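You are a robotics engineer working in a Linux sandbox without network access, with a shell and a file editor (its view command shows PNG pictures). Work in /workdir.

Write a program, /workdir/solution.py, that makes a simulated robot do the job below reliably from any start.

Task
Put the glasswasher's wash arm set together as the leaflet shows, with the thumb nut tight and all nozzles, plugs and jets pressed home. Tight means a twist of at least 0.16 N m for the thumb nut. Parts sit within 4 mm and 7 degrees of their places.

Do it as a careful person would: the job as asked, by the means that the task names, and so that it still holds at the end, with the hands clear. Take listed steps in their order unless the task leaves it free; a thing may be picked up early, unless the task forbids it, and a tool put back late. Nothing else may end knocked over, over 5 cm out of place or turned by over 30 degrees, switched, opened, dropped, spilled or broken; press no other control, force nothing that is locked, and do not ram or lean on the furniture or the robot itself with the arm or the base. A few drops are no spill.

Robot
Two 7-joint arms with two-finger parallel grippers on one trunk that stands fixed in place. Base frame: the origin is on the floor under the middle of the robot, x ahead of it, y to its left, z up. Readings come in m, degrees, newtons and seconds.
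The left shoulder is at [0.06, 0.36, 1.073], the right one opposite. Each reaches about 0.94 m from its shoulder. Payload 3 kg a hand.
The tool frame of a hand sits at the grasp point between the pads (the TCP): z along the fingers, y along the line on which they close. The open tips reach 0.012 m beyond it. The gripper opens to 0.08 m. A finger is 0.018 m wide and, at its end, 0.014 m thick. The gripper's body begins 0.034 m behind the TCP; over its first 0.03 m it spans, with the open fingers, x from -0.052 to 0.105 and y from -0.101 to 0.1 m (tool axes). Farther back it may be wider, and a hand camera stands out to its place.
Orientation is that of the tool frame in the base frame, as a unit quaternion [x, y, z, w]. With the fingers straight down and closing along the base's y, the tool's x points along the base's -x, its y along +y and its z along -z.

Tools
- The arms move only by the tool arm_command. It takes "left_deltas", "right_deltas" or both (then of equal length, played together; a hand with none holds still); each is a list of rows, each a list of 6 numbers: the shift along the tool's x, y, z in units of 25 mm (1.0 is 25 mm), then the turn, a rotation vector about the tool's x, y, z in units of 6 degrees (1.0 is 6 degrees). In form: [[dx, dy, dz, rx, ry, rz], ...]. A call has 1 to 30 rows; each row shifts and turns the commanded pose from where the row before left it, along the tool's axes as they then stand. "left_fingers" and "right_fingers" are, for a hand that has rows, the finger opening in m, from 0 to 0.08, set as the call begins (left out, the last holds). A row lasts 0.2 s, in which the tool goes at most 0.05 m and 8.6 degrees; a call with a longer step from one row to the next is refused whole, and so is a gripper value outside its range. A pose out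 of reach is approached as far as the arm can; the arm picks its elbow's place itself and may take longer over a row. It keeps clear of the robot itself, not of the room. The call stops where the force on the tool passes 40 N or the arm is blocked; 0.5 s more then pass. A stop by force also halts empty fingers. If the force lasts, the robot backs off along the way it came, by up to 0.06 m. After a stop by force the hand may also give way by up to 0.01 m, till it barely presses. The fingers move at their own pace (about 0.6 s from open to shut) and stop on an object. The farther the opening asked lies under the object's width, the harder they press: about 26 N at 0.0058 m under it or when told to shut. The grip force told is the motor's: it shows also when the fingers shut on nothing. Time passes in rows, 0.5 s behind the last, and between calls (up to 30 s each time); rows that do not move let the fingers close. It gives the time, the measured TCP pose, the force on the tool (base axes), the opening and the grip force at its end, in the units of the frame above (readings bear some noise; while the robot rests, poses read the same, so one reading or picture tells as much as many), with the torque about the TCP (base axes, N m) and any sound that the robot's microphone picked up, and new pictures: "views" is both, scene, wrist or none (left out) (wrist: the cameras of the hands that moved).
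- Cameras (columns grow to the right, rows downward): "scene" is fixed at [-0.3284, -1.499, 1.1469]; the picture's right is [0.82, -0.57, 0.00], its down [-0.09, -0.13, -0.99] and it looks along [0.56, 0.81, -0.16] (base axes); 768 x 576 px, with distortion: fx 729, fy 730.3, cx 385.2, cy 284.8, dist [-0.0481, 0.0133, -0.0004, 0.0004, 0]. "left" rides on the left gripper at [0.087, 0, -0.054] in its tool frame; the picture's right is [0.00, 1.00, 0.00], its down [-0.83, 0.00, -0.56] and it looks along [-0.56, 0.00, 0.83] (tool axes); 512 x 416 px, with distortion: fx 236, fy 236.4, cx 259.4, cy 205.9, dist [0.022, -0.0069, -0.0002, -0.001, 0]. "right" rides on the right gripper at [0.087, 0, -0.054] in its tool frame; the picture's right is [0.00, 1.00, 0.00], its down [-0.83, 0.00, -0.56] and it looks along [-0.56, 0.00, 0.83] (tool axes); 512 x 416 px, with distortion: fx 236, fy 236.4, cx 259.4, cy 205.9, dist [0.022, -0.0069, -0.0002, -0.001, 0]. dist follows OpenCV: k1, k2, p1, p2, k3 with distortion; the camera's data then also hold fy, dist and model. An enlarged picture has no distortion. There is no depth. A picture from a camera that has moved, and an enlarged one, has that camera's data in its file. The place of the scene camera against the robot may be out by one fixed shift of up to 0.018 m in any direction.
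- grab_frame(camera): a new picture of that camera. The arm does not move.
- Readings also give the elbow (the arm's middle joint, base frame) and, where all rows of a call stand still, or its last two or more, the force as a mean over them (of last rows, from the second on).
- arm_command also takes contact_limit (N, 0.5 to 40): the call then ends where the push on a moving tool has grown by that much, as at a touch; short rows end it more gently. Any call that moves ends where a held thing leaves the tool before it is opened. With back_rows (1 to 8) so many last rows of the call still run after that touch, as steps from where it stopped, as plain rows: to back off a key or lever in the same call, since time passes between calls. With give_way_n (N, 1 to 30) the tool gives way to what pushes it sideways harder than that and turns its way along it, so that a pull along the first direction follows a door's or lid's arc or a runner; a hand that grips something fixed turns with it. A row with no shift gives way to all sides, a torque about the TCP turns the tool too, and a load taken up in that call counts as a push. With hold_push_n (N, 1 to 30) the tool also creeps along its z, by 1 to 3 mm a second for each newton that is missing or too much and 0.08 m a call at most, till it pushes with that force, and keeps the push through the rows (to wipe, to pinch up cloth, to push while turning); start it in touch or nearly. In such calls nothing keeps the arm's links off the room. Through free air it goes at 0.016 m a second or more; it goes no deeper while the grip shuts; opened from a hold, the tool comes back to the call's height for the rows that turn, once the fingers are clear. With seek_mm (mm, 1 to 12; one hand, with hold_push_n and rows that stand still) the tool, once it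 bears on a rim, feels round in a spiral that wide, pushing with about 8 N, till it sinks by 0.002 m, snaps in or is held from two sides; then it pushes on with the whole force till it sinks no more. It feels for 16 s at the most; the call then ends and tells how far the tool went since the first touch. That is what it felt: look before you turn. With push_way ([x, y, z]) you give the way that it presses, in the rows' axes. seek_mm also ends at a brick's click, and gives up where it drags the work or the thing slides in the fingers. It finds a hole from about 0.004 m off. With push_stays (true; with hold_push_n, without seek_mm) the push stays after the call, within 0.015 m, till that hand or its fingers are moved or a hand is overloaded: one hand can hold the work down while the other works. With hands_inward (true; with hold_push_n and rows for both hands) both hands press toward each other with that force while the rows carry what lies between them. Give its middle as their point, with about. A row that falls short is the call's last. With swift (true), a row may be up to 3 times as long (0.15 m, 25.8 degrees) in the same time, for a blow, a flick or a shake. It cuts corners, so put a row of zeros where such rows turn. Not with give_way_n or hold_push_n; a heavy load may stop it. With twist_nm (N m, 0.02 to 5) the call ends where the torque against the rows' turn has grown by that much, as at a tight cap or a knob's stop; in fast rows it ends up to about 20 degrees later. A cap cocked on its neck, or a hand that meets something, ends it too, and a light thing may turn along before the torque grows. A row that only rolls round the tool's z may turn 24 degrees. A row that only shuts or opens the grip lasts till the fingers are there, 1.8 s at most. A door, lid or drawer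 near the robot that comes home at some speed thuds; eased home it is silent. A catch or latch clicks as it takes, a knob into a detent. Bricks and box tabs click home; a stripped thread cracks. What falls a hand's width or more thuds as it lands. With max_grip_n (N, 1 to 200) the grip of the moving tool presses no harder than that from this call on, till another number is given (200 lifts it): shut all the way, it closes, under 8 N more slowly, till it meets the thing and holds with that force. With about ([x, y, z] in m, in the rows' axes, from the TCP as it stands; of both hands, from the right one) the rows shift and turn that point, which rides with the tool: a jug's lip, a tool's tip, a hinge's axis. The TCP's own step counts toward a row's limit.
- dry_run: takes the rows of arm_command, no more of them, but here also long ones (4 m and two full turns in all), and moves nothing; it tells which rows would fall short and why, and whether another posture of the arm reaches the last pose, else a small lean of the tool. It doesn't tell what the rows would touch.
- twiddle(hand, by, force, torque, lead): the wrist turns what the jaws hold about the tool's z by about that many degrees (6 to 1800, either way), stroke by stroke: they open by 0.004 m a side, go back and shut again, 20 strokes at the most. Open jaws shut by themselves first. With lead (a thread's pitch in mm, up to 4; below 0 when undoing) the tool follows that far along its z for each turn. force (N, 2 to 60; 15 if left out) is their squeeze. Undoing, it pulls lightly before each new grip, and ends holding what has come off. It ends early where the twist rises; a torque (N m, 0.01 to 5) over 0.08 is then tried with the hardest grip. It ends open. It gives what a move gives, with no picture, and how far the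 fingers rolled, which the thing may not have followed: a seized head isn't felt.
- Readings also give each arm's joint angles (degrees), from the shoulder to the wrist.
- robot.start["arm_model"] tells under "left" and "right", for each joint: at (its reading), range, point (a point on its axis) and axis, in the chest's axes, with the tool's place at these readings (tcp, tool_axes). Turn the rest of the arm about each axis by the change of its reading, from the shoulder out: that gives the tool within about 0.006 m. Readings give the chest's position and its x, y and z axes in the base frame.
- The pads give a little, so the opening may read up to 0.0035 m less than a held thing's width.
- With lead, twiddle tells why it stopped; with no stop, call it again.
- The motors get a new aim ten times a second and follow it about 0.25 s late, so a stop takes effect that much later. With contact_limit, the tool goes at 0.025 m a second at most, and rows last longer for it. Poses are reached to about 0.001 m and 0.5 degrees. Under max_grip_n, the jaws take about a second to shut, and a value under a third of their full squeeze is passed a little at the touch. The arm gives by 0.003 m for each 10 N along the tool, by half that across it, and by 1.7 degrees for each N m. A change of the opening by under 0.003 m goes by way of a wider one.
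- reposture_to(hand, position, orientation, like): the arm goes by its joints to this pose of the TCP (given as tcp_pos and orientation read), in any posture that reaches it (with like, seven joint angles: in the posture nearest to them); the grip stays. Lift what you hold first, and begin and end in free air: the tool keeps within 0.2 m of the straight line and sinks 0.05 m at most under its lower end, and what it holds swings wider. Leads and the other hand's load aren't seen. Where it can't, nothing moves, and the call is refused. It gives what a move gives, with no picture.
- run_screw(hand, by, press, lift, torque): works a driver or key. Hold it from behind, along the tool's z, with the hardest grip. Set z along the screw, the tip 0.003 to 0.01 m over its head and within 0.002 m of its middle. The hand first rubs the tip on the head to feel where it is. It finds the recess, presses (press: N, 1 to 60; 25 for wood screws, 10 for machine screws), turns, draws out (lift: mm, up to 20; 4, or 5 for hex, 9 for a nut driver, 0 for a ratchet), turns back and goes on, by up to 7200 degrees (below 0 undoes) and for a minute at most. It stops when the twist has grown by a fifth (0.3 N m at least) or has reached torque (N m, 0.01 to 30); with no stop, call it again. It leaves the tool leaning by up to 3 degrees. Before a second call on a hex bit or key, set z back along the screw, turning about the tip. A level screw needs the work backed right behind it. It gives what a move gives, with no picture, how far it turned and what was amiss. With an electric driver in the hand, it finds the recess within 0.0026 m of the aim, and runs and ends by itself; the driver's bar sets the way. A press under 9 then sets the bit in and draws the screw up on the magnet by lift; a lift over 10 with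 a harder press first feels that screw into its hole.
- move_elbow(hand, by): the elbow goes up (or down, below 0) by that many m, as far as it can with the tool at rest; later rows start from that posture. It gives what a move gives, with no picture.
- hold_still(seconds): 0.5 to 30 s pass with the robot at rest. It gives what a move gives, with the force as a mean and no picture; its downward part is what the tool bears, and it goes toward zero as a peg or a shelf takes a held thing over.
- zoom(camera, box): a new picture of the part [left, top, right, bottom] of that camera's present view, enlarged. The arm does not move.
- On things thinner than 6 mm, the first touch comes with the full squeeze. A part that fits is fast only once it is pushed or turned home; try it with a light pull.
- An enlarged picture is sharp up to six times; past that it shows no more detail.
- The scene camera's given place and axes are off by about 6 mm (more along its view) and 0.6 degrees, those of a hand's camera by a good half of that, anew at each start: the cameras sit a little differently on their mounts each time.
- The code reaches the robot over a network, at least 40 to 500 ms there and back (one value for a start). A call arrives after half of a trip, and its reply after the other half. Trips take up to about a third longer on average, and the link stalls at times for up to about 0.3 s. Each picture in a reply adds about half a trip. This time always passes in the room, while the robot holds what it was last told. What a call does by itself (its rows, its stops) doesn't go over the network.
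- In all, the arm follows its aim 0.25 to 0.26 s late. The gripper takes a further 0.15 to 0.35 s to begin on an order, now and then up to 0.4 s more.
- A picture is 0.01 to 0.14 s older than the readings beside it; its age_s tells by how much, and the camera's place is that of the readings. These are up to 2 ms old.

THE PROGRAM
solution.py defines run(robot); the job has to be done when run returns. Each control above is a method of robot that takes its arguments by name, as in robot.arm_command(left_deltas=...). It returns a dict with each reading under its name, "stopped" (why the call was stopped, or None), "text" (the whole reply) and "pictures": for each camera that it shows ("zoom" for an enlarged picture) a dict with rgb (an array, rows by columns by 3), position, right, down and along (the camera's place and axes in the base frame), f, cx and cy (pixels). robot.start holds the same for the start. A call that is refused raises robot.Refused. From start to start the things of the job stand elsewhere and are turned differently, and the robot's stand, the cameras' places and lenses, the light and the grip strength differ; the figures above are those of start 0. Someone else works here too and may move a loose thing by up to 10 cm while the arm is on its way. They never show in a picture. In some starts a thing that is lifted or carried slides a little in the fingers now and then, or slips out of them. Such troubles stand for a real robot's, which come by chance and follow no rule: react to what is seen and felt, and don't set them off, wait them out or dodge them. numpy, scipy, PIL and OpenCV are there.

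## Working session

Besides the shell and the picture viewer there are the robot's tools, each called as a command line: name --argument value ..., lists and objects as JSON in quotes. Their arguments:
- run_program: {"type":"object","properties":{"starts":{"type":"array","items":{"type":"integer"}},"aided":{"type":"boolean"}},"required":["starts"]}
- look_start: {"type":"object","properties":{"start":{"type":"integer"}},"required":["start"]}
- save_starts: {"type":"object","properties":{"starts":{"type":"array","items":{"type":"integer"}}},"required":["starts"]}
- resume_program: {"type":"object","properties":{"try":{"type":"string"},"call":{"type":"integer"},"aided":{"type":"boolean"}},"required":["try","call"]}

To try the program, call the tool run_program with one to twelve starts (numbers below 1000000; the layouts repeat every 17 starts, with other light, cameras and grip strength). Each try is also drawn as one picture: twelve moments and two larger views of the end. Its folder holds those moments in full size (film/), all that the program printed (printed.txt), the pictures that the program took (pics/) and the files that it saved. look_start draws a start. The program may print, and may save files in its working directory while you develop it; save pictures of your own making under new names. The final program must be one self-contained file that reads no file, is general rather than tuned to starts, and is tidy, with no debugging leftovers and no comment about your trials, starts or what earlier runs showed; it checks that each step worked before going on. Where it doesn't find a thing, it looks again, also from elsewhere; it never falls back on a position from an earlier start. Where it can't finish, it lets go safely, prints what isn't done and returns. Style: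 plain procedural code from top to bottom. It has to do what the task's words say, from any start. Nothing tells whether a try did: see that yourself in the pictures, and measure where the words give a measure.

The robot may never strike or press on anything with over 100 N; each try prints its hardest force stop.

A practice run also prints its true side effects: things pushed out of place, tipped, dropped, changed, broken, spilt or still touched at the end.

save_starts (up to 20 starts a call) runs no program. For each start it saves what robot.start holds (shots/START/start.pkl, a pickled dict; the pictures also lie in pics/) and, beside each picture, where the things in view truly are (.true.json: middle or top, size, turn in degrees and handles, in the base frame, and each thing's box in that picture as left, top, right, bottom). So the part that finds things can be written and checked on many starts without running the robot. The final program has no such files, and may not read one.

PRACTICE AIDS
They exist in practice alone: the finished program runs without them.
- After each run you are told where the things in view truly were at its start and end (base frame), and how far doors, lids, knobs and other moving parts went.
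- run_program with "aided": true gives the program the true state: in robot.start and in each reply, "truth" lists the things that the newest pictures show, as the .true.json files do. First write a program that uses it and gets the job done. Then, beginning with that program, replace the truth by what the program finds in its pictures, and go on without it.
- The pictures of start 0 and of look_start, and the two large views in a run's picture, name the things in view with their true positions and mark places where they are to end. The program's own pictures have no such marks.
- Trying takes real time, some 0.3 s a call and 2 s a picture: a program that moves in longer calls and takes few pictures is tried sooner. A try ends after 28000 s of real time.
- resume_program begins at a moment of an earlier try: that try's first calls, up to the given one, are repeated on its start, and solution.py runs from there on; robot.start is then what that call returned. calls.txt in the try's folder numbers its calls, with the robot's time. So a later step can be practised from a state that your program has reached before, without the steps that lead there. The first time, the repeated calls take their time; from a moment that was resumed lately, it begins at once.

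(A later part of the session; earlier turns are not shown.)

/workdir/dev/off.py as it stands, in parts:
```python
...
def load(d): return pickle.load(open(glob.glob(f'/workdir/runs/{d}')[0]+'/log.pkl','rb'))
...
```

```bash
cd /workdir && cat src/35_shapes.py src/40_fit.py
```

```text
# ---------------------------------------------------------------- the shapes of things (mm)

FAINT = 0.005


def make_shape(profile=(), rims=(), lines=(), boxes=(), holes=()):
    """A shape in its own frame: z is up and the origin is in the middle of its underside.

    profile: (radius, z) of a turned body; boxes: (low corner, high corner); holes: (x, radius, floor z).
    Its visible edges are the profile's outline, rims (x, radius, z) and lines (one end, other end).
    """
    parts = {"profile": profile, "rims": rims, "lines": lines, "boxes": boxes, "holes": holes}
    return {name: np.array(value, float) * MM for name, value in parts.items()}


def fingers_shape(width):
    """The two fingers in the tool frame, with the edges of theirs that the hand's camera sees."""
    edges = np.array([[(6.50, -1.26, 10.59), (6.51, 8.06, 10.84)], [(9.11, 9.41, 6.17), (9.11, 9.47, -6.02)],
                      [(8.55, 8.00, -6.87), (-8.55, 7.99, -6.90)], [(-9.30, 7.59, -6.10), (-9.30, 0.50, -5.91)],
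                      [(-8.86, 0.22, -5.83), (-8.64, 0.05, -0.27)], [(-8.92, 8.41, -7.32), (-10.05, 16.38, -21.19)],
                      [(9.05, 16.10, -7.34), (10.42, 23.65, -20.71)]])
    blocks = np.array([[(-9.5, -1.5, -7.5), (9.5, 15.5, 12)], [(-10.5, 8, -15), (10.5, 21, -7)],
                       [(-11, 11, -34), (11, 27, -15)]])
    apart = np.array([0, width / 2 / MM, 0])
    mirror = np.array([1, -1, 1])
    return make_shape(lines=[*(edges + apart), *((edges + apart) * mirror)],
                      boxes=[*(blocks + apart), *np.sort((blocks + apart) * mirror, axis=1)])


def turned_shape(profile, rims, bore=None):
    return make_shape(profile, [(0, radius, z) for radius, z in rims], holes=[(0, bore, -1)] if bore else ())


def peg_shape(stem, shoulder, head, crown, height, dot=None):
    """A head on a stem, given by their radii and the heights where the head begins and ends."""
    profile = [(stem - 1.2, 0), (stem, 1.2), (stem, shoulder), (head, shoulder + 0.01), (head, height - 3), (crown, height)]
    return turned_shape(profile, profile[:2] + profile[3:] + ([(dot, height)] if dot else []))


def bar_shape(length, width, height, holes, saddle=False):
    """An arm along x. Its holes are (distance from the middle, radius) on either side of the bore."""
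    low, high = (-length / 2, -width / 2, 0), (length / 2, width / 2, height)
    corners = [np.where(choice, high, low) for choice in itertools.product((0, 1), repeat=3)]
    lines = [(corners[i], corners[i + k]) for i in range(8) for k in (1, 2, 4) if not i & k]
    boxes = [(low, high)]
    for side in (-1, 1) if saddle else ():
        cheek = [(11.7 * side, 16.01), (11.7 * side, 22.7), (15.8 * side, 27.2), (16.4 * side, 27.2), (16.4 * side, 16.01)]
        lines += [((x, -12, z), (x, 12, z)) for x, z in cheek[:2] + cheek[3:]]
        lines += [((a[0], y, a[1]), (b[0], y, b[1])) for y in (-12, 12) for a, b in zip(cheek, cheek[1:])]
        boxes += [np.sort([(inner * side, -12, 16), (16.4 * side, 12, top)], axis=0) for inner, top in ((11.7, 22.7), (14.8, 25.8))]
    holes = [(0, 7.4, -1)] + [(side * x, radius, 4) for side in (-1, 1) for x, radius in holes]
    return make_shape(rims=[(x, radius, height) for x, radius, _ in holes], lines=lines, boxes=boxes, holes=holes)


SHAPES = {
    "hub": turned_shape([(78, 0), (78, 3), (71.5, 12), (20.3, 12.01), (20.3, 30), (18, 34), (7, 34.01), (7, 79),
                         (5.7, 81), (3.7, 81.01), (3.7, 92.6), (2.95, 94)],
                        [(78, 3), (71.5, 12), (20.3, 12.02), (18, 34), (7, 34.02), (5.7, 81), (2.95, 94)]),
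    "strainer": turned_shape([(28.8, 0), (28.8, 20)], [(28.8, 0), (28.8, 20), (22.7, 20)], 20.6),
    "ring": turned_shape([(14.9, 0), (14.9, 8)], [(14.9, 0), (14.9, 8), (7.45, 7)], 7.45),
    "wash arm": bar_shape(292, 32, 16, [(40, 4.7), (69, 4.7), (98, 4.7), (130, 7.15)], saddle=True),
    "rinse arm": bar_shape(244, 21.6, 14, [(58, 3.8), (108, 3.8)]),
    "nut": turned_shape([(10.8, 0), (10.8, 16), (16.6, 16.01), (16.6, 25.8), (14.5, 28)],
                        [(10.8, 0), (16.6, 16.02), (16.6, 25.8), (14.5, 28)]),
    "nozzle": peg_shape(4.5, 10, 7.5, 5.7, 25, 2.95),
    "plug": peg_shape(6.9, 10, 11, 9.4, 23),
    "jet": peg_shape(3.5, 9, 6.1, 4.1, 23, 1.15),
}


# ---------------------------------------------------------------- fitting a shape to the edges in pictures

def inside(shape, points, skin=0.0):
    """Which of these points, given in the shape's own frame, lie deeper than skin in its material."""
    x, y, z = np.moveaxis(points, -1, 0)
    result = np.zeros(x.shape, bool)
    if len(shape["profile"]):
        radii, heights = shape["profile"].T
        result |= np.hypot(x, y) < np.interp(z, heights, radii, left=0, right=0) - skin
    for low, high in shape["boxes"]:
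        result |= ((points > low + skin) & (points < high - skin)).all(axis=-1)
    for along, radius, floor in shape["holes"]:
        result &= (np.hypot(x - along, y) > radius + skin) | (z < floor)
    return result


def outline(shape, eye, spacing):
    """Points and directions along a shape's edges as seen from the eye, in the shape's own frame."""
    lines = list(shape["lines"])
    for (r0, z0), (r1, z1) in zip(shape["profile"], shape["profile"][1:]):
        if z1 - z0 > 1.5 * MM:
            cosine = (r0 + (eye[2] - z0) * (r1 - r0) / (z1 - z0)) / max(np.hypot(*eye[:2]), 1e-6)
            for side in (-1, 1) if abs(cosine) < 1 else ():
                way = level(bearing(eye) + side * np.degrees(np.arccos(cosine)))
                lines.append((r0 * way + z0 * UP, r1 * way + z1 * UP))
    points, ways = [], []
    for a, b in lines:
        count = int(np.clip(np.linalg.norm(b - a) / spacing, 2, 60))
        points.append(a + (np.arange(count)[:, None] + 0.5) / count * (b - a))
        ways.append(np.tile(unit(b - a), (count, 1)))
    for along, radius, z in shape["rims"]:
        count = int(np.clip(2 * np.pi * radius / spacing, 12, 120))
        angles = np.arange(count) * 2 * np.pi / count
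        cos, sin = np.cos(angles), np.sin(angles)
        points.append(np.column_stack([along + radius * cos, radius * sin, np.full(count, z)]))
        ways.append(np.column_stack([-sin, cos, np.zeros(count)]))
    return np.vstack(points), np.vstack(ways)


def visible_edges(shape, place, view, blockers=()):
    """The points of a shape's edges that a view shows (base frame), with their normals in the picture."""
    eye = apply(inverse(place), view["camera"][:3, 3])
    points, ways = outline(shape, eye, 6 * np.linalg.norm(eye) / view["f"])
    steps = np.concatenate([[0.4, 0.8, 1.4, 2, 3], np.arange(4.5, 90, 3)])[:, None, None] * MM
    sight = points + steps * (eye - points) / np.linalg.norm(eye - points, axis=1, keepdims=True)
    shown = ~inside(shape, sight, 0.05 * MM).any(axis=0)
    if "opening" in view:
        blockers = [*blockers, (fingers_shape(view["opening"]), view["tool"])]
    for other, other_place in blockers:
        shown &= ~inside(other, apply(inverse(other_place) @ place, sight)).any(axis=0)
    pixels = project(view, apply(place, points))
    shown &= ((pixels > 3) & (pixels < np.array(view["rgb"].shape[1::-1]) - 4)).all(axis=1)
    along = project(view, apply(place, points + 0.1 * MM * ways)) - pixels
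    normals = along[:, ::-1] * [1, -1] / np.maximum(np.linalg.norm(along, axis=1, keepdims=True), 1e-9)
    return apply(place, points[shown]), normals[shown]


def sample(image, pixels):
    """Bilinear samples at an array (rows, columns, 2) of pixels."""
    return cv2.remap(image, pixels.astype(np.float32), None, cv2.INTER_LINEAR).reshape(*pixels.shape[:2], -1)


def smooth(view):
    if "smooth" not in view:
        view["smooth"] = cv2.GaussianBlur(view["rgb"].astype(np.float32), (0, 0), 0.9)
    return view["smooth"]


def edge_field(image):
    """The thin edges of an image as vectors at twice their angle, of a length up to one."""
    gx, gy = (cv2.Sobel(image, cv2.CV_32F, *order, scale=1 / 8) for order in ((1, 0), (0, 1)))
    cos, sin = (gx * gx - gy * gy).mean(axis=-1), 2 * (gx * gy).mean(axis=-1)
    power = np.hypot(cos, sin) + 1e-9
    angle = np.arctan2(sin, cos) / 2
    grid = np.dstack(np.meshgrid(np.arange(image.shape[1]), np.arange(image.shape[0])))
    step = np.dstack([np.cos(angle), np.sin(angle)])
    ridge = (power >= sample(power, grid + step)[..., 0]) & (power > sample(power, grid - step)[..., 0])
    faint = (FAINT * (image.mean(axis=-1) + 40)) ** 2
    return np.dstack([cos, sin]) * (ridge * power / (power ** 2 + faint ** 2))[..., None]


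def blurred_edges(view, blur):
    if "edges" not in view:
        view["edges"] = edge_field(view.get("tinted", smooth(view)))
    return cv2.GaussianBlur(view["edges"], (0, 0), blur) * np.float32(2.5 * blur)


def pixel_rates(view, points, pivot, axes):
    """How the points' pixels move with shifts along the axes (m) and turns about them (degrees)."""
    motions = [np.broadcast_to(axis, points.shape) for axis in axes.T]
    motions += [np.cross(axis, points - pivot) * np.pi / 180 for axis in axes.T]
    here = project(view, points)
    return np.stack([(project(view, points + 1e-5 * m) - here) / 1e-5 for m in motions], axis=-1)


def nudged(place, change, axes):
    rotation = Rotation.from_rotvec(axes @ change[3:], degrees=True).as_matrix()
    return pose(place[:3, 3] + axes @ change[:3], rotation @ place[:3, :3])


def search(shape, place, views, spread, axes, blockers):
    """The best of many random poses within the spread, narrowed down over a few rounds."""
    parts = []
    for view in views:
        points, normals = visible_edges(shape, place, view, blockers)
        if len(points):
            every = len(points) // 150 + 1
            points, (nx, ny) = points[::every], normals[::every].T
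            rates = pixel_rates(view, points, place[:3, 3], axes) * spread
            parts.append((view, project(view, points), rates, np.column_stack([nx * nx - ny * ny, 2 * nx * ny])))
    if not parts:
        return place
    sway = np.mean([np.sqrt((rates ** 2).mean(axis=(0, 1))) for _, _, rates, _ in parts], axis=0)
    random = np.random.default_rng(0)
    changes = random.uniform(-1, 1, (2000, 6))
    blur = 1.5
    while np.prod(np.maximum(sway / blur, 1)) > 600:
        blur *= 1.2
    while True:
        scores = 0
        for view, pixels, rates, doubled in parts:
            moved = pixels + np.einsum("pij,nj->npi", rates, changes)
            scores = scores + (sample(blurred_edges(view, blur), moved) * doubled).sum(axis=(1, 2))
        best = changes[np.argsort(-scores)[:25]]
        if blur <= 1.5:
            return nudged(place, best[0] * spread, axes)
        jitter = random.normal(size=(30, 25, 6)) * np.minimum(0.6 * blur / np.maximum(sway, 1e-9), 0.3)
        changes = np.clip(np.vstack([best, (best + jitter).reshape(-1, 6)]), -1, 1)
        blur /= 1.6


def edges_near(view, pixels, normals, reach):
    """Offsets (pixels) and strengths (0 to 1) of the edges that cross each point's normal."""
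    steps = np.arange(-reach - 2, reach + 3)
    across = pixels[:, None] + steps[None, :, None] * normals[:, None]
    along = (normals[:, ::-1] * [1, -1])[:, None]
    profile = sum(sample(smooth(view), across + shift * along) for shift in (-2, 0, 2)) / 3
    slope = np.sqrt(((profile[:, 2:] - profile[:, :-2]) ** 2).mean(axis=-1)) / 2
    before, here, after = slope[:, :-2], slope[:, 1:-1], slope[:, 2:]
    peak = (here > before) & (here >= after)
    offsets = steps[2:-2] + np.where(peak, (after - before) / np.maximum(4 * here - 2 * before - 2 * after, 1e-6), 0)
    faint = FAINT * (profile[:, 2:-2].mean(axis=-1) + 40)
    return offsets, peak * here ** 4 / (here ** 4 + faint ** 4) * (here / slope.max(axis=1, keepdims=True).clip(1e-6)) ** 0.5


def refine(shape, place, views, spread, axes, blockers, anchor):
    """Draws the shape's edges onto the nearest edges in the views. Also gives the share that found one."""
    support = 0.0
    for width in (3.0, 2.0, 1.4, 1.0):
        found = []
        for view in views:
            points, normals = visible_edges(shape, place, view, blockers)
            if len(points):
                rates = np.einsum("pi,pij->pj", normals, pixel_rates(view, points, place[:3, 3], axes))
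                found.append((rates * spread, *edges_near(view, project(view, points), normals, int(3 * width) + 1)))
        if sum(len(part[0]) for part in found) < 12:
            return place, 0.0
        rates, offsets, strengths = (np.concatenate(part) for part in zip(*found))
        drift = np.concatenate([axes.T @ (place[:3, 3] - anchor[:3, 3]),
                                axes.T @ rotation_vector(place[:3, :3] @ anchor[:3, :3].T)]) / spread
        change = np.zeros(6)
        for _ in range(6):
            match = strengths * np.exp(-0.5 * ((offsets - (rates @ change)[:, None]) / width) ** 2)
            shares = match / (match.sum(axis=1, keepdims=True) + 0.1) / (3 * width) ** 2
            change = np.linalg.solve(rates.T * shares.sum(axis=1) @ rates + 4 * np.eye(6),
                                     rates.T @ (shares * offsets).sum(axis=1) - 4 * drift)
        place = nudged(place, change * spread, axes)
        support = (strengths * (np.abs(offsets - (rates @ change)[:, None]) < 1.5)).max(axis=1).mean()
    return place, float(support)


def fit(shape, place, views, shift, tilt, axes=np.eye(3), blockers=()):
    """The pose near place at which the shape best fits the views, and how well it does (0 to 1).

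    shift (mm) and tilt (degrees) say how far it may be off along and about each of the axes.
    """
    spread = np.maximum(np.concatenate([np.broadcast_to(shift, 3) * MM, np.broadcast_to(tilt, 3)]), 1e-6)
    rough = search(shape, place, views, spread, axes, blockers)
    return refine(shape, rough, views, spread, axes, blockers, place)
```

```bash
cd /workdir && cat src/50_room.py dev/e5.py dev/devlog.py dev/mk.sh dev/off.py
```

```text
# ---------------------------------------------------------------- keeping clear of things

# The palm, the box on its back, the camera's strut, the camera, the flange and the wrist (tool frame).
HAND_BODY = np.array([[(-20, -101, -105), (20, 101, -34)], [(-52, -18, -80), (-20, 18, -43)],
                      [(20, -8, -100), (75, 8, -60)], [(72, -15, -82), (105, 15, -46)],
                      [(-52, -98, -150), (52, 98, -100)], [(-66, -66, -280), (66, 66, -150)]]) * MM
TRAY_HALF = np.array([165, 135]) * MM
TRAY_FLOOR = 4 * MM


def box_skin(low, high, spacing=5 * MM):
    """Points on the faces of a box."""
    counts = np.ceil((np.subtract(high, low)) / spacing).astype(int) + 1
    grid = np.stack(np.meshgrid(*map(np.linspace, low, high, counts)), axis=-1).reshape(-1, 3)
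    return grid[(np.isclose(grid, low) | np.isclose(grid, high)).any(axis=1)]


def circle(radius, z, spacing=4 * MM):
    angles = np.linspace(0, 2 * np.pi, int(2 * np.pi * radius / spacing) + 4, endpoint=False)
    return np.column_stack([radius * np.cos(angles), radius * np.sin(angles), np.full(len(angles), z)])


def skin(kind):
    """Points on the surface of a part, in its own frame."""
    shape = SHAPES[kind]
    if "skin" not in shape:
        points = [box_skin(low, high, 6 * MM) for low, high in shape["boxes"]]
        for a, b in zip(shape["profile"], shape["profile"][1:]):
            points += [circle(*ring) for ring in np.linspace(b, a, int(np.linalg.norm(b - a) / (7 * MM)) + 1, False)]
        shape["skin"] = np.vstack(points + [circle(*ring) for ring in shape["profile"][:1]])
    return shape["skin"]


def bounds(kind):
    return np.array([skin(kind).min(axis=0), skin(kind).max(axis=0)])


def middle_of(thing):
    return apply(thing["place"], bounds(thing["kind"]).mean(axis=0))


def furnish(trays):
    """Notes the trays, with their rims, ribs and sockets, and the leaflet that stands behind them."""
    across = trays["left"][:3, 3] - trays["right"][:3, 3]
    station = pose(trays["right"][:3, 3] + across / 2, turn(UP, bearing(across) - 90))
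    rim = box_skin((*-TRAY_HALF, 0), (*TRAY_HALF, 4 * MM), 4 * MM)
    rim = rim[(np.abs(rim[:, :2]) > TRAY_HALF - 6 * MM).any(axis=1) & (rim[:, 2] > 0)] + [0, 0, 8 * MM]
    ribs = [box_skin(np.array([x - 4, near, 12]) * MM, np.array([x + 4, far, 12]) * MM)
            for x in (-85, 85) for near, far in ((-8, 31), (59, 109))]
    sockets = [circle((11 if abs(x + y) == 180 else 8.5) * MM, 16 * MM) + np.array([x, y, 0]) * MM
               for x in (-105, -35, 35, 105) for y in (-75, 0, 75)]
    sheet = box_skin((0, -0.213, 0), (0, 0.213, 0.305), 0.012) @ turn([0, 1, 0], 30).T
    foot = box_skin((0, -0.213, 6 * MM), (0.19, 0.213, 6 * MM), 0.012)
    bench.update(station=station, trays=trays, table=station[2, 3])
    bench["fixed"] = np.vstack([apply(trays["left"], np.vstack([rim, *ribs])),
                                apply(trays["right"], np.vstack([rim, *sockets])),
                                apply(station, np.vstack([sheet, foot]) + [TRAY_HALF[0], 0, 0])])


def floor_at(points):
    """The height of the table or tray under these points."""
    on_tray = [(np.abs(apply(inverse(tray), points)[..., :2]) < TRAY_HALF).all(axis=-1) for tray in bench["trays"].values()]
    return bench["table"] + TRAY_FLOOR * np.any(on_tray, axis=0)


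def obstacles(but=None, extra=()):
    things = [thing for thing in [*bench["things"], *extra] if thing is not but and not thing.get("held")]
    return np.vstack([bench["fixed"]] + [apply(thing["place"], skin(thing["kind"])) for thing in things])


def gap(boxes, place, points, enough=0.03):
    """The least distance from the points to boxes that stand at this place, or enough if it is more."""
    local = apply(inverse(place), points)
    near = ((local > boxes[:, 0].min(axis=0) - enough) & (local < boxes[:, 1].max(axis=0) + enough)).all(axis=1)
    beyond = np.maximum(boxes[:, 0] - local[near, None], local[near, None] - boxes[:, 1])
    distances = np.linalg.norm(np.maximum(beyond, 0), axis=-1) + np.minimum(beyond.max(axis=-1), 0)
    return distances.min(initial=enough)


def corners_of(boxes):
    return np.vstack([np.where(choice, boxes[:, 1], boxes[:, 0]) for choice in itertools.product((0, 1), repeat=3)])


def clearance(tool, width, points, load=None):
    """How near the hand, and the thing that it holds, come to these points and to the table."""
    corners = apply(tool, corners_of(HAND_BODY))
    least = min((corners[:, 2] - floor_at(corners)).min(),
                gap(np.vstack([HAND_BODY, fingers_shape(width)["boxes"]]), tool, points))
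    if load:
        least = min(least, gap(bounds(load["kind"])[None], tool @ load["in hand"], points))
    return least


def strain(hand, tool):
    """A cost for how awkward this pose is for the arm. It is infinite out of reach."""
    twist = abs(heading(hand, tool) - bearing(tool[:3, 3] - shoulder(hand)) + 45 * SIDE[hand])
    length = stretch(hand, tool)
    if twist > 150 or length > 0.705:
        return np.inf
    return (abs(wrap(heading(hand, tool))) / 180) ** 2 + (twist / 150) ** 6 + (max(length - 0.66, 0) / 0.04) ** 2


def crowding(room, wanted=12 * MM):
    """A cost for having only this much room. It is infinite where things touch."""
    return np.inf if room < 0.5 * MM else 10 * (max(wanted - room, 0) / wanted) ** 3


def route(hand, goal, load):
    """The shortest way to the goal that keeps clear of everything, as a list of poses."""
    start, width, points = rig["aim"][hand], opening(hand), obstacles()
    wanted = min(0.022, *(clearance(end, width, points, load) - 1 * MM for end in (start, goal)))
    front = bench["station"][0, 3] + 0.03
    ways = []
    for rise, fall, round_front in itertools.product(np.arange(0, 0.25, 0.03), np.arange(0, 0.25, 0.03), (0, 1)):
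        way = [shifted(start, rise * UP), shifted(goal, fall * UP), goal]
        if round_front:
            way[1:1] = [shifted(p, [min(front - p[0, 3], 0), 0, 0]) for p in way[:2]]
        ways.append((sum(map(distance, [start] + way, way)) + 0.5 * (rise + fall), way))
    best, most = None, -np.inf
    for _, way in sorted(ways, key=lambda entry: entry[0]):
        spare = 0
        for step in path(hand, start, way, 0.025, 10)[1:]:
            near_end = min(distance(step, start), distance(step, goal)) < 0.05
            spare = min(spare, clearance(step, width, points, load) - (wanted if near_end else 0.022),
                        0.715 - stretch(hand, step))
            if spare <= most:
                break
        if spare > most:
            best, most = way, spare
        if most >= 0:
            break
    return [b for a, b in zip([start] + best, best) if not np.allclose(a, b)] or [goal]


def rest_pose(hand):
    return pose([0.33, 0.47 * SIDE[hand], bench["table"] + 0.33], hand_rotation())


def park(hand):
    if distance(rig["aim"][hand], rest_pose(hand)) > 0.02:
        move(hand, *route(hand, rest_pose(hand), None))


def travel(hand, goal, load=None):
    """Takes the hand through free air to the goal, with the other one out of the way."""
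    park(OTHER[hand])
    stopped = move(hand, *route(hand, goal, load), rest=1)
    if stopped:
        raise Trouble(f"the {hand} hand was stopped on its way: {stopped}")


TIP={"strainer":13,"ring":1.8,"wash arm":4,"rinse arm":3,"nut":17,"nozzle":13.5,"plug":13,"jet":12.5}
def width_of(kind): return 2*bounds(kind)[1,1]
def grip_of(kind,pitch):
    R=hand_rotation(0,pitch); p=np.radians(pitch)
    c=np.array([0.03*('arm' in kind),0,(TIP[kind]+9*np.cos(p)+9*abs(np.sin(p)))*MM])
    return pose(c-3*MM*R[:,2],R)
def spins(kind): return (0,180) if 'arm' in kind else range(0,360,15)
def back(t,d): return shifted(t,-d*t[:3,2])
def plan(hand,kind,place,grip,width,pts,lift=0):
    best=(np.inf,None)
    for s in spins(kind):
        t=shifted(place@pose(rotation=turn(UP,s))@grip,lift*UP); c=strain(hand,t)
        if c<best[0]:
            c+=crowding(min(clearance(back(t,d),width,pts) for d in(0,0.02,0.06)))
            if c<best[0]: best=(c,s,t)
    return best
def pts_of(th): return apply(th['place'],corners_of(bounds(th['kind'])[None]))
def pick(hand,th,pitch):
    kind=th['kind']; grip=grip_of(kind,pitch); w=min(width_of(kind)+0.016,0.08)
    c,s,t=plan(hand,kind,th['place'],grip,w,obstacles(th)); dbg('PICK',kind,c,s)
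    g=pose(rotation=turn(UP,s))@grip
    set_fingers(hand,w); travel(hand,back(t,0.06))
    v=[look(hand,pts_of(th) if 'arm' not in kind else apply(th['place'],[[-.07,0,0],[.07,0,0]]))]
    tilt=2 if 'arm' in kind else 0
    th['place'],sup=fit(SHAPES[kind],th['place'],v,(4,4,2),tilt); dbg('fit',th['place'][:3,3],sup); keep('hover',v[0],kind=kind,place=th['place'])
    t=th['place']@g
    move(hand,back(t,0.022)); move(hand,t,contact_limit=5,rest=1)
    dbg('err',(inverse(t)@tcp(hand))[:3,3]*1000)
    set_fingers(hand,0,max_grip_n=40)
    th['held']=True; th['in hand']=inverse(tcp(hand))@th['place']
    move(hand,back(t,0.04),rest=2)
    inhand(hand,th)
def inhand(hand,th,extra=()):
    kind=th['kind']; th['place']=tcp(hand)@th['in hand']
    v=look(hand,np.vstack([pts_of(th) if 'arm' not in kind else apply(th['place'],[[-.05,0,0],[.05,0,0]]),*extra]),0.006)
    p,sup=fit(SHAPES[kind],v['tool']@th['in hand'],[v],(2.5,1.5,2.5),(1,5,1 if 'arm' in kind else 0),v['tool'][:3,:3]); keep('held',v,kind=kind,place=p)
    new=inverse(v['tool'])@p
    dbg('INHAND',kind,sup,'was',th['in hand'][:3,3]*1000,'now',new[:3,3]*1000,'rot',rotation_vector(new[:3,:3]@th['in hand'][:3,:3].T))
    th['in hand']=new; th['place']=p
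    return v
def above(hand,th,seat,lift,pts=None):
    kind=th['kind']; w=min(width_of(kind)+0.008,0.08)
    c,s,t=plan(hand,kind,seat,inverse(th['in hand']),w,obstacles(th) if pts is None else pts,lift); dbg('MOUNT',kind,c,s)
    return seat@pose(rotation=turn(UP,s))
def tool_for(th,seat,up): return shifted(seat,up*UP)@inverse(th['in hand'])
def release(hand,th,seat):
    set_fingers(hand,min(width_of(th['kind'])+0.010,0.08)); th['held']=False; th['place']=seat
    move(hand,shifted(rig['aim'][hand],0.07*UP),rest=1)
    v=look(hand,pts_of(th) if 'arm' not in th['kind'] else apply(seat,[[-.1,0,0],[.1,0,0]]))
    p,sup=fit(SHAPES[th['kind']],seat,[v],(1,1,4),(.5,.5,4*('arm' in th['kind'])),blockers=[(SHAPES[t['kind']],t['place']) for t in bench['things'] if t is not th and distance(t['place'],seat)<.15]); keep('done',v,kind=th['kind'],place=p)
    dbg('DONE',th['kind'],(p[:3,3]-seat[:3,3])*1000,rotation_vector(p[:3,:3]@seat[:3,:3].T),sup)
    if 'arm' in th['kind']: th['place']=pose(seat[:3,3],turn(UP,bearing(p[:3,0])))
NAMES={'spindle hub':'hub','intake strainer':'strainer','bearing ring':'ring','wash arm':'wash arm','rinse arm':'rinse arm','thumb nut':'nut','wash nozzle':'nozzle','flushing plug':'plug','rinse jet':'jet'}
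def run(robot):
  try: run_(robot)
  finally: dump()
def run_(robot):
    begin(robot); truth=robot.start['truth']
    for h in HANDS: move(h,shifted(tcp(h),[0,0,0.1]),pose([0.36,0.27*SIDE[h],1.16],hand_rotation()),rest=2)
    for h in HANDS: dbg('cal',calibrate(h),rig['mount'][h][:3,3]*1000,rig['correction'][h][:3,3]*1000)
    furnish({'left':pose([.655,.255,.74]),'right':pose([.655,-.355,.74])})
    T=bench['things']=[]
    for t in truth:
        k=NAMES[t['name']]; T.append(dict(kind=k,place=pose(np.array(t['centre'])-[0,0,t['size'][2]/2],turn(UP,t['yaw']))))
    of=lambda k:[t for t in T if t['kind']==k]
    hub=of('hub')[0]; V=[]
    for yaw in(-40,20):
        travel('left',pose(hub['place'][:3,3]+[0,0,0.15],hand_rotation(yaw)))
        V.append(look('left',apply(hub['place'],[[0,0,0],[0,0,.094]]),0.022))
    hub['place'],sup=fit(SHAPES['hub'],pose(hub['place'][:3,3]),V,(3,3,2),0); dbg('hub',hub['place'][:3,3],sup)
    H=hub['place']; at=lambda z,yaw=0:pose(H[:3,3]+z*MM*UP,turn(UP,yaw))
    hand='left'
    for th,z,drop,pitch,yaw in((of('strainer')[0],12,27,12,0),(of('ring')[0],34,16,0,0),(of('wash arm')[0],42,0,0,-55),(of('rinse arm')[0],58,0,0,None),(of('ring')[1],72,0,0,0),(of('nut')[0],81,13,0,0)):
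        kind=th['kind']
        if yaw is None: yaw=bearing(of('wash arm')[0]['place'][:3,0])+90
        pick(hand,th,pitch)
        seat=above(hand,th,at(z,yaw),drop*MM,bench['fixed'])
        up=(94-z+6)*MM
        travel(hand,tool_for(th,seat,up+0.01),th)
        v=inhand(hand,th,[apply(H,[[0,0,.06],[0,0,.094]])])
        p,sup=fit(SHAPES['hub'],H,[v],(2,2,.5),0,blockers=[(SHAPES[t['kind']],t['place']) for t in T if t is not hub and distance(t['place'],H)<.13]); dbg('hub again',(p[:3,3]-H[:3,3])*1000,sup)
        g=tool_for(th,seat,up); move(hand,g,rest=1); settle(hand,g)
        if kind=='nut':
            dbg(move(hand,tool_for(th,seat,0.005),contact_limit=4,rest=1))
            for i in range(4):
                r=call('twiddle',hand=hand,by=1500,force=20,torque=0.25,lead=1.25)
                if 'twist' in r['text'] or 'tight' in r['text']: break
            rig['aim'][hand]=tcp(hand)
        else:
            dbg(move(hand,tool_for(th,seat,drop*MM-(0.002 if not drop else 0)),contact_limit=8,rest=2))
        dbg('height over seat',((tcp(hand)@th['in hand'])[:3,3]-seat[:3,3])*1000)
        release(hand,th,seat)
    hand='right'; W=of('wash arm')[0]; Rn=of('rinse arm')[0]
    for th,arm,x,top,pitch in((of('nozzle')[0],W,40,16,0),(of('nozzle')[3],W,98,16,18),(of('plug')[1],W,130,16,0),(of('jet')[0],Rn,-108,14,0)):
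        kind=th['kind']; stem=SHAPES[kind]['profile'][2,1]
        pick(hand,th,pitch)
        if arm is Rn and apply(arm['place'],[x*MM,0,0])[0]>H[0,3]: x=-x
        seat=above(hand,th,pose(apply(arm['place'],[x*MM,0,top*MM-stem])),0.004)
        travel(hand,tool_for(th,seat,0.045),th)
        v=look(hand,[seat[:3,3]],0.035)
        p,sup=fit(SHAPES[arm['kind']],arm['place'],[v],(1,1,.7),(.3,.3,3),blockers=[(SHAPES[t['kind']],t['place']) for t in T if t is not arm and distance(t['place'],H)<.15]); keep('hole',v,kind=arm['kind'],place=p)
        dbg('arm again',(p[:3,3]-arm['place'][:3,3])*1000,rotation_vector(p[:3,:3]@arm['place'][:3,:3].T),sup)
        seat=pose(apply(p,[x*MM,0,top*MM-stem]),seat[:3,:3])
        inhand(hand,th)
        g=tool_for(th,seat,stem+0.003); move(hand,g,rest=1); settle(hand,g)
        inhand(hand,th,[[seat[:3,3]]])
        for d in np.arange(stem,-0.0061,-0.002):
            move(hand,tool_for(th,seat,d),rest=2); dbg('   depth',((tcp(hand)@th['in hand'])[:3,3]-seat[:3,3])*1000,force(hand))
            if force(hand)[2]>22: break
        inhand(hand,th,[[seat[:3,3]]])
        release(hand,th,seat)
        keep('wide',look_wide(hand))
    park(hand)
# ---- dev logging
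import pickle as _pk, time as _tm
_LOG=open('log.txt','w'); _KEEP=[]
def dbg(*a):
    print(*[np.round(x,4).tolist() if isinstance(x,np.ndarray) else round(float(x),4) if isinstance(x,(float,np.floating)) else x for x in a],file=_LOG,flush=True)
_call=call; _N=[0]
def call(control,**a):
    r=_call(control,**a); _N[0]+=1
    if control in('zoom','grab_frame'):
        dbg(f'  #{_N[0]} {control} {a}'); return r
    extra=[l for l in r['text'].split('\n') if not l.startswith(('left_','right_','chest','time_s','left joints','right joints'))]
    hs=[h for h in HANDS if h+'_deltas' in a or a.get('hand')==h] or HANDS
    o={k:(len(v) if k.endswith('deltas') else round(v,4) if isinstance(v,float) else v) for k,v in a.items()}
    s=f"  #{_N[0]} t={r.get('time_s')} {control} {o} "
    if control!='dry_run':
      for h in hs: s+=f"| {h[0]} p{r[h+'_tcp_pos']} F{r[h+'_ft_force']} T{r[h+'_torque']} w{r[h+'_grip_width']} g{r[h+'_finger_force']} q{[round(x) for x in r[h+'_joint angles']]}"
    dbg(s, r.get('stopped') or '', *extra)
    return r
def keep(tag,v,**k): _KEEP.append(dict(tag=tag,view=v,n=_N[0],**k))
def dump(): _pk.dump(dict(keep=_KEEP,rig={k:v for k,v in rig.items() if k not in('robot',)},bench=bench,truth=rig['robot'].start.get('truth')),open('log.pkl','wb'))
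#!/bin/bash
cd /workdir; cat src/*.py $( [ -n "$1" ] && echo dev/devlog.py ) $( [ -n "$1" ] && [ "$1" != log ] && echo dev/$1.py ) > solution.py; python3 -m py_compile solution.py && wc -l solution.py
import pickle,glob,sys,os,time
for _f in sorted(glob.glob('/workdir/src/*.py')): exec(compile(open(_f).read(),_f,'exec'))
np.set_printoptions(suppress=True,linewidth=200,precision=3)
def dbg(*a): print(*[np.round(x,4).tolist() if isinstance(x,np.ndarray) else round(float(x),4) if isinstance(x,(float,np.floating)) else x for x in a])
def keep(*a,**k): pass
def load(d): return pickle.load(open(glob.glob(f'/workdir/runs/{d}')[0]+'/log.pkl','rb'))
def draw(view,items,gamma=0.7,scale=1,blockers=(),text=None):
    im=(255*(view['rgb']/255.)**gamma).astype('u1')
    im=cv2.resize(im,None,fx=scale,fy=scale,interpolation=cv2.INTER_CUBIC if scale>1 else cv2.INTER_AREA)
    for n,(shape,place) in enumerate(items):
        pts,_=visible_edges(shape,place,view,blockers)
        for u in (project(view,pts)+.5)*scale-.5: cv2.circle(im,tuple((u*16).astype(int)),14,[(255,0,255),(255,255,0),(0,255,255)][n%3],-1,cv2.LINE_AA,4)
    im=im[::-1,::-1].copy()
    if text: cv2.putText(im,text,(4,14),0,0.5,(255,0,0),1,cv2.LINE_AA)
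    return im
def show(ims,cols=3,name='s'):
    ims=list(ims); H=max(i.shape[0] for i in ims); W=max(i.shape[1] for i in ims)
    ims=[np.pad(i,((0,H-i.shape[0]),(0,W-i.shape[1]),(0,0))) for i in ims]
    while len(ims)%cols: ims.append(np.zeros_like(ims[0]))
    cv2.imwrite(f'/workdir/pics/{name}.png',np.vstack([np.hstack(ims[i:i+cols]) for i in range(0,len(ims),cols)])[...,::-1])
```

View /workdir/start0/pics/000_scene.png

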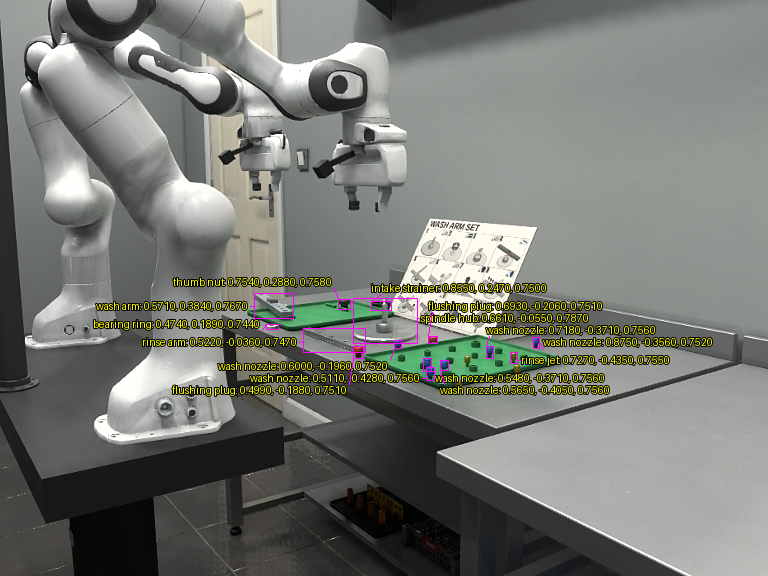

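```bash
cd /workdir && cat dev/e4.py dev/cal.py dev/r1.py dev/r2.py dev/r3.py dev/kv.py dev/lg.sh; ls pics; ls shots/3 shots/3/pics; python3 -c "
import json
d=json.load(open('shots/3/pics/000_scene.true.json'))
print(json.dumps(d)[:1800])"
```

```text
def green(rgb):
    a=cv2.GaussianBlur(rgb,(0,0),1).astype(float); return (a[...,1]>1.2*a[...,0]+3)&(a[...,1]>1.12*a[...,2]+3)
def run(robot):
    begin(robot)
    for h in HANDS: move(h,shifted(tcp(h),[0,0,0.1]),pose([0.36,0.27*SIDE[h],1.16],hand_rotation()),rest=2)
    tray={}
    for h in HANDS:
        v=look_wide(h); keep('wide',v)
        yy,xx=np.nonzero(green(v['rgb'])[:300]); P=at_height(v,np.c_[xx,yy],0.745); P=P[(P[:,1]*SIDE[h]>0.05)&(P[:,0]>0.2)&(P[:,0]<1)]
        tray[h]=np.percentile(P,[1,99],axis=0).mean(0); dbg(h,tray[h])
    xc=(tray['left'][0]+tray['right'][0])/2
    for h in HANDS:
        for w in(0.08,0.025):
            set_fingers(h,w); move(h,rig['aim'][h],rest=2)
            for ys in(([-1],[1]) if w>0.05 else([-1,1],)):
                keep('fing',look(h,[[*apply(tcp(h),[x,y*(w/2+d),z])] for y in ys for x,d,z in((9*MM,0.014,0.01),(-9*MM,0,-0.012),(0.009,0.022,-0.025))],0.008))
        set_fingers(h,0.08)
    for tag,dx,dy,z,pitch in(('top',-0.10,0,1.22,-10),('side',-0.27,-0.08,1.16,5)):
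        for h in HANDS:
            R=hand_rotation(0,pitch)
            move(h,pose(np.array([max(xc+dx,0.22),tray[h][1]+dy*SIDE[h],z])-R@rig['mount'][h][:3,3],R),rest=2)
        for h in HANDS: keep(tag,look_over(h))
    dump()
from off import *
def finger_cal(run):
    L=load(run); out={}
    for h in HANDS:
        m=L['rig']['mount'][h]
        V=[dict(k['view']) for k in L['keep'] if k['tag']=='fing' and k['view']['hand']==h][:2]
        for v in V: w=v.pop('opening'); v['camera']=m
        T,sup=fit(dict(fingers_shape(w),boxes=[]),np.eye(4),V,[9,9,16],0.5,axes=m[:3,:3])
        out[h]=inverse(m)@inverse(T)@m
    return out,L
if __name__=='__main__':
    for s in(0,1,2,3,4,5,7,8,13):
        c,L=finger_cal(f'006_start{s}')
        for h in HANDS:
            m=L['rig']['mount'][h]; print(s,h,m[:3,3]*1000,rotation_vector(m[:3,:3]),c[h][:3,3]*1000,rotation_vector(c[h][:3,:3]))
from cal import *
def rect(v,z=0.744,res=0.0016,x0=0.2,x1=1.0,y=0.66):
    xs=np.arange(x1,x0,-res); ys=np.arange(y,-y,-res)
    P=np.dstack([*np.meshgrid(xs,ys,indexing='ij'),np.full((len(xs),len(ys)),z)])
    return sample(v['rgb'],project(v,P))
ims=[]
for s in(0,1,2,3,4,5,7,8,13):
    cor,L=finger_cal(f'006_start{s}')
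    V={k['view']['hand']:dict(k['view'],camera=k['view']['given']@cor[k['view']['hand']]) for k in L['keep'] if k['tag']=='top'}
    a,b=rect(V['left']),rect(V['right']); w=a.shape[1]//2
    im=np.hstack([a[:,:w],b[:,w:]]); im=(255*(im/255.)**.7).astype('u1')
    cv2.putText(im,str(s),(4,24),0,0.8,(255,0,0),2); ims.append(cv2.resize(im,None,fx=.8,fy=.8,interpolation=cv2.INTER_AREA))
show(ims,3)
from cal import *
cor,L=finger_cal('006_start13')
V={(k['tag'],k['view']['hand']):dict(k['view'],camera=k['view']['given']@cor[k['view']['hand']]) for k in L['keep'] if k['tag'] in('top','side')}
def rect(v,z,res,x0,x1,y0,y1):
    xs=np.arange(x1,x0,-res); ys=np.arange(y1,y0,-res)
    P=np.dstack([*np.meshgrid(xs,ys,indexing='ij'),np.full((len(xs),len(ys)),z)])
    im=(255*(sample(v['rgb'],project(v,P))/255.)**.7).astype('u1')
    for x in np.arange(np.ceil(x0*20)/20,x1,.05):
        r=int((x1-x)/res); cv2.line(im,(0,r),(2000,r),(255,0,0),1); cv2.putText(im,f'{x:.2f}',(0,r),0,.4,(255,0,0))
    for y in np.arange(np.ceil(y0*20)/20,y1,.05):
        c=int((y1-y)/res); cv2.line(im,(c,0),(c,2000),(255,0,0),1); cv2.putText(im,f'{y:.2f}',(c,12),0,.4,(255,0,0))
    return im
show([rect(V['top','left'],.753,.0005,.33,.76,.17,.53),rect(V['top','right'],.755,.0005,.33,.76,-.43,-.07)],2)
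def green(rgb):
    a=cv2.GaussianBlur(rgb,(0,0),1).astype(float); return (a[...,1]>1.2*a[...,0]+3)&(a[...,1]>1.12*a[...,2]+3)
for s in(0,1,2,3,4,5,7,8,13):
    cor,L=finger_cal(f'006_start{s}'); o=[]
    for k in L['keep']:
        if k['tag']!='top': continue
        v=dict(k['view'],camera=k['view']['given']@cor[k['view']['hand']])
        n,lab,st,_=cv2.connectedComponentsWithStats(cv2.morphologyEx(green(v['rgb']).astype('u1'),cv2.MORPH_CLOSE,np.ones((25,25)))); i=1+st[1:,4].argmax()
        yy,xx=np.nonzero(lab==i); P=at_height(v,np.c_[xx,yy],.751)
        c,sz,a=cv2.minAreaRect((P[:,:2]*1000).astype('f4')); o+=[np.array(c),np.array(sorted(sz)),round(wrap(a,90),2)]
    print(s,*o,o[0]-o[3])
from m2 import *
import inspect
cor,L=finger_cal('006_start3')
vs=[dict(k['view'],camera=k['view']['given']@cor[k['view']['hand']]) for k in L['keep'] if k['tag'] in('wide','side')]
def leaf(W=205,S=280,z0=4,tilt=30,Wb=210,D=150):
    t=(S*np.sin(np.radians(tilt)),S*np.cos(np.radians(tilt))+z0)
    return make_shape(lines=[((0,-W,z0),(0,W,z0)),((t[0],-W,t[1]),(t[0],W,t[1]))]+[((0,y,z0),(t[0],y,t[1])) for y in(-W,W)]+[((0,y,4),(D,y,4)) for y in(-Wb,Wb)])
pl=pose([.605+.17,.05,.74])
par={k:float(p.default) for k,p in inspect.signature(leaf).parameters.items()}
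sh,pl=pfit(leaf,par,['W','S','tilt','Wb'],pl,vs,sp=(5,3,.1,.01,.01,.01),widths=(8,8,6,5,4,3,2,2,1.5,1,1))
show([draw(v,[(sh,pl)],scale=1000/v['rgb'].shape[1],gamma=1) for v in vs],2)
from off import *
# kv.py RUN START tags|all first last cols scale
L=load(f'{sys.argv[1]}_start{sys.argv[2]}'); tags=sys.argv[3].split(','); a,b=int(sys.argv[4]),int(sys.argv[5])
cols=int(sys.argv[6]) if len(sys.argv)>6 else 5; sc=float(sys.argv[7]) if len(sys.argv)>7 else 0.7
ims=[draw(k['view'],[(SHAPES[k['kind']],k['place'])] if 'kind' in k and k.get('place') is not None else [],scale=sc*512/k['view']['rgb'].shape[1],text=f"{k['n']} {k['tag']} {k.get('kind','')} {k.get('note','')}") for k in L['keep'] if (k['tag'] in tags or tags==['all']) and a<=k['n']<=b]
print(len(ims)); show(ims[:30],cols)
#!/bin/bash
# lg.sh RUN START  -> compact log
sed -E "s/ q\[[^]]*\]//g; s/'(left|right)_deltas'/n/; s/arm_command //; s/'//g; s/left_|right_//g" /workdir/runs/$1_start$2/log.txt | grep -v 'zoom {' 
mos0.png
mos12.png
mos15.png
mos3.png
mos6.png
mos9.png
s.png
s1.png
s2.png
s3.png
shots/3:
pics
start.pkl

shots/3/pics:
000_left.json
000_left.png
000_left.true.json
000_right.json
000_right.png
000_right.true.json
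000_scene.json
000_scene.png
000_scene.true.json
{"time_s": 0.0, "things": [{"name": "spindle hub", "centre": [0.593, 0.063, 0.787], "size": [0.156, 0.156, 0.094], "yaw": 15.0, "tilt": 0, "foot_top_z": [0.74, 0.834], "box": [163, 253, 207, 286]}, {"name": "intake strainer", "centre": [0.705, 0.285, 0.754], "size": [0.058, 0.058, 0.02], "yaw": -90.0, "tilt": 0, "foot_top_z": [0.744, 0.764], "box": [118, 290, 137, 302]}, {"name": "bearing ring", "centre": [0.582, 0.322, 0.748], "size": [0.03, 0.029, 0.008], "yaw": 147.0, "tilt": 0, "foot_top_z": [0.744, 0.752], "box": [154, 300, 163, 305]}, {"name": "bearing ring", "centre": [0.457, 0.098, 0.744], "size": [0.03, 0.029, 0.008], "yaw": 93.0, "tilt": 0, "foot_top_z": [0.74, 0.748], "box": [214, 280, 223, 285]}, {"name": "wash arm", "centre": [0.517, 0.376, 0.767], "size": [0.292, 0.032, 0.027], "yaw": -123.0, "tilt": 0, "foot_top_z": [0.754, 0.781], "box": [126, 290, 212, 323]}, {"name": "rinse arm", "centre": [0.536, 0.2, 0.752], "size": [0.244, 0.022, 0.014], "yaw": -4.0, "tilt": 40, "foot_top_z": [0.74, 0.765], "box": [151, 284, 221, 295]}, {"name": "thumb nut", "centre": [0.444, -0.077, 0.754], "size": [0.034, 0.034, 0.028], "yaw": -117.0, "tilt": 0, "foot_top_z": [0.74, 0.768], "box": [233, 260, 242, 269]}, {"name": "wash nozzle", "centre": [0.75, -0.431, 0.752], "size": [0.015, 0.015, 0.025], "yaw": -122.0, "tilt": 0, "foot_top_z": [0.74, 0.765]}, {"name": "wash nozzle", "centre": [0.678, -0.296, 0.756], "size": [0.015, 0.015, 0.025], "yaw": -138.0, "tilt": 0, "foot_top_z": [0.744, 0.769], "box": [197, 243, 201, 249]}, {"name": "wash nozzle", "centre": [0.459, -0.362, 0.756], "size": [0.015, 0.015, 0.025], "yaw": -66.0, "tilt": 0, "foot_top_z": [0.744, 0.769]}, {"name": "wash nozzle", "centre": [0.539, -0.229, 0.756], "size":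 [0.015, 0.015, 0.025], "yaw": 145.0, "til
```

```bash
cd /workdir/dev && python3 r1.py && python3 -c "
import cv2; print(cv2.imread('/workdir/pics/s.png').shape)"
```

```text
(1200, 1980, 3)
```

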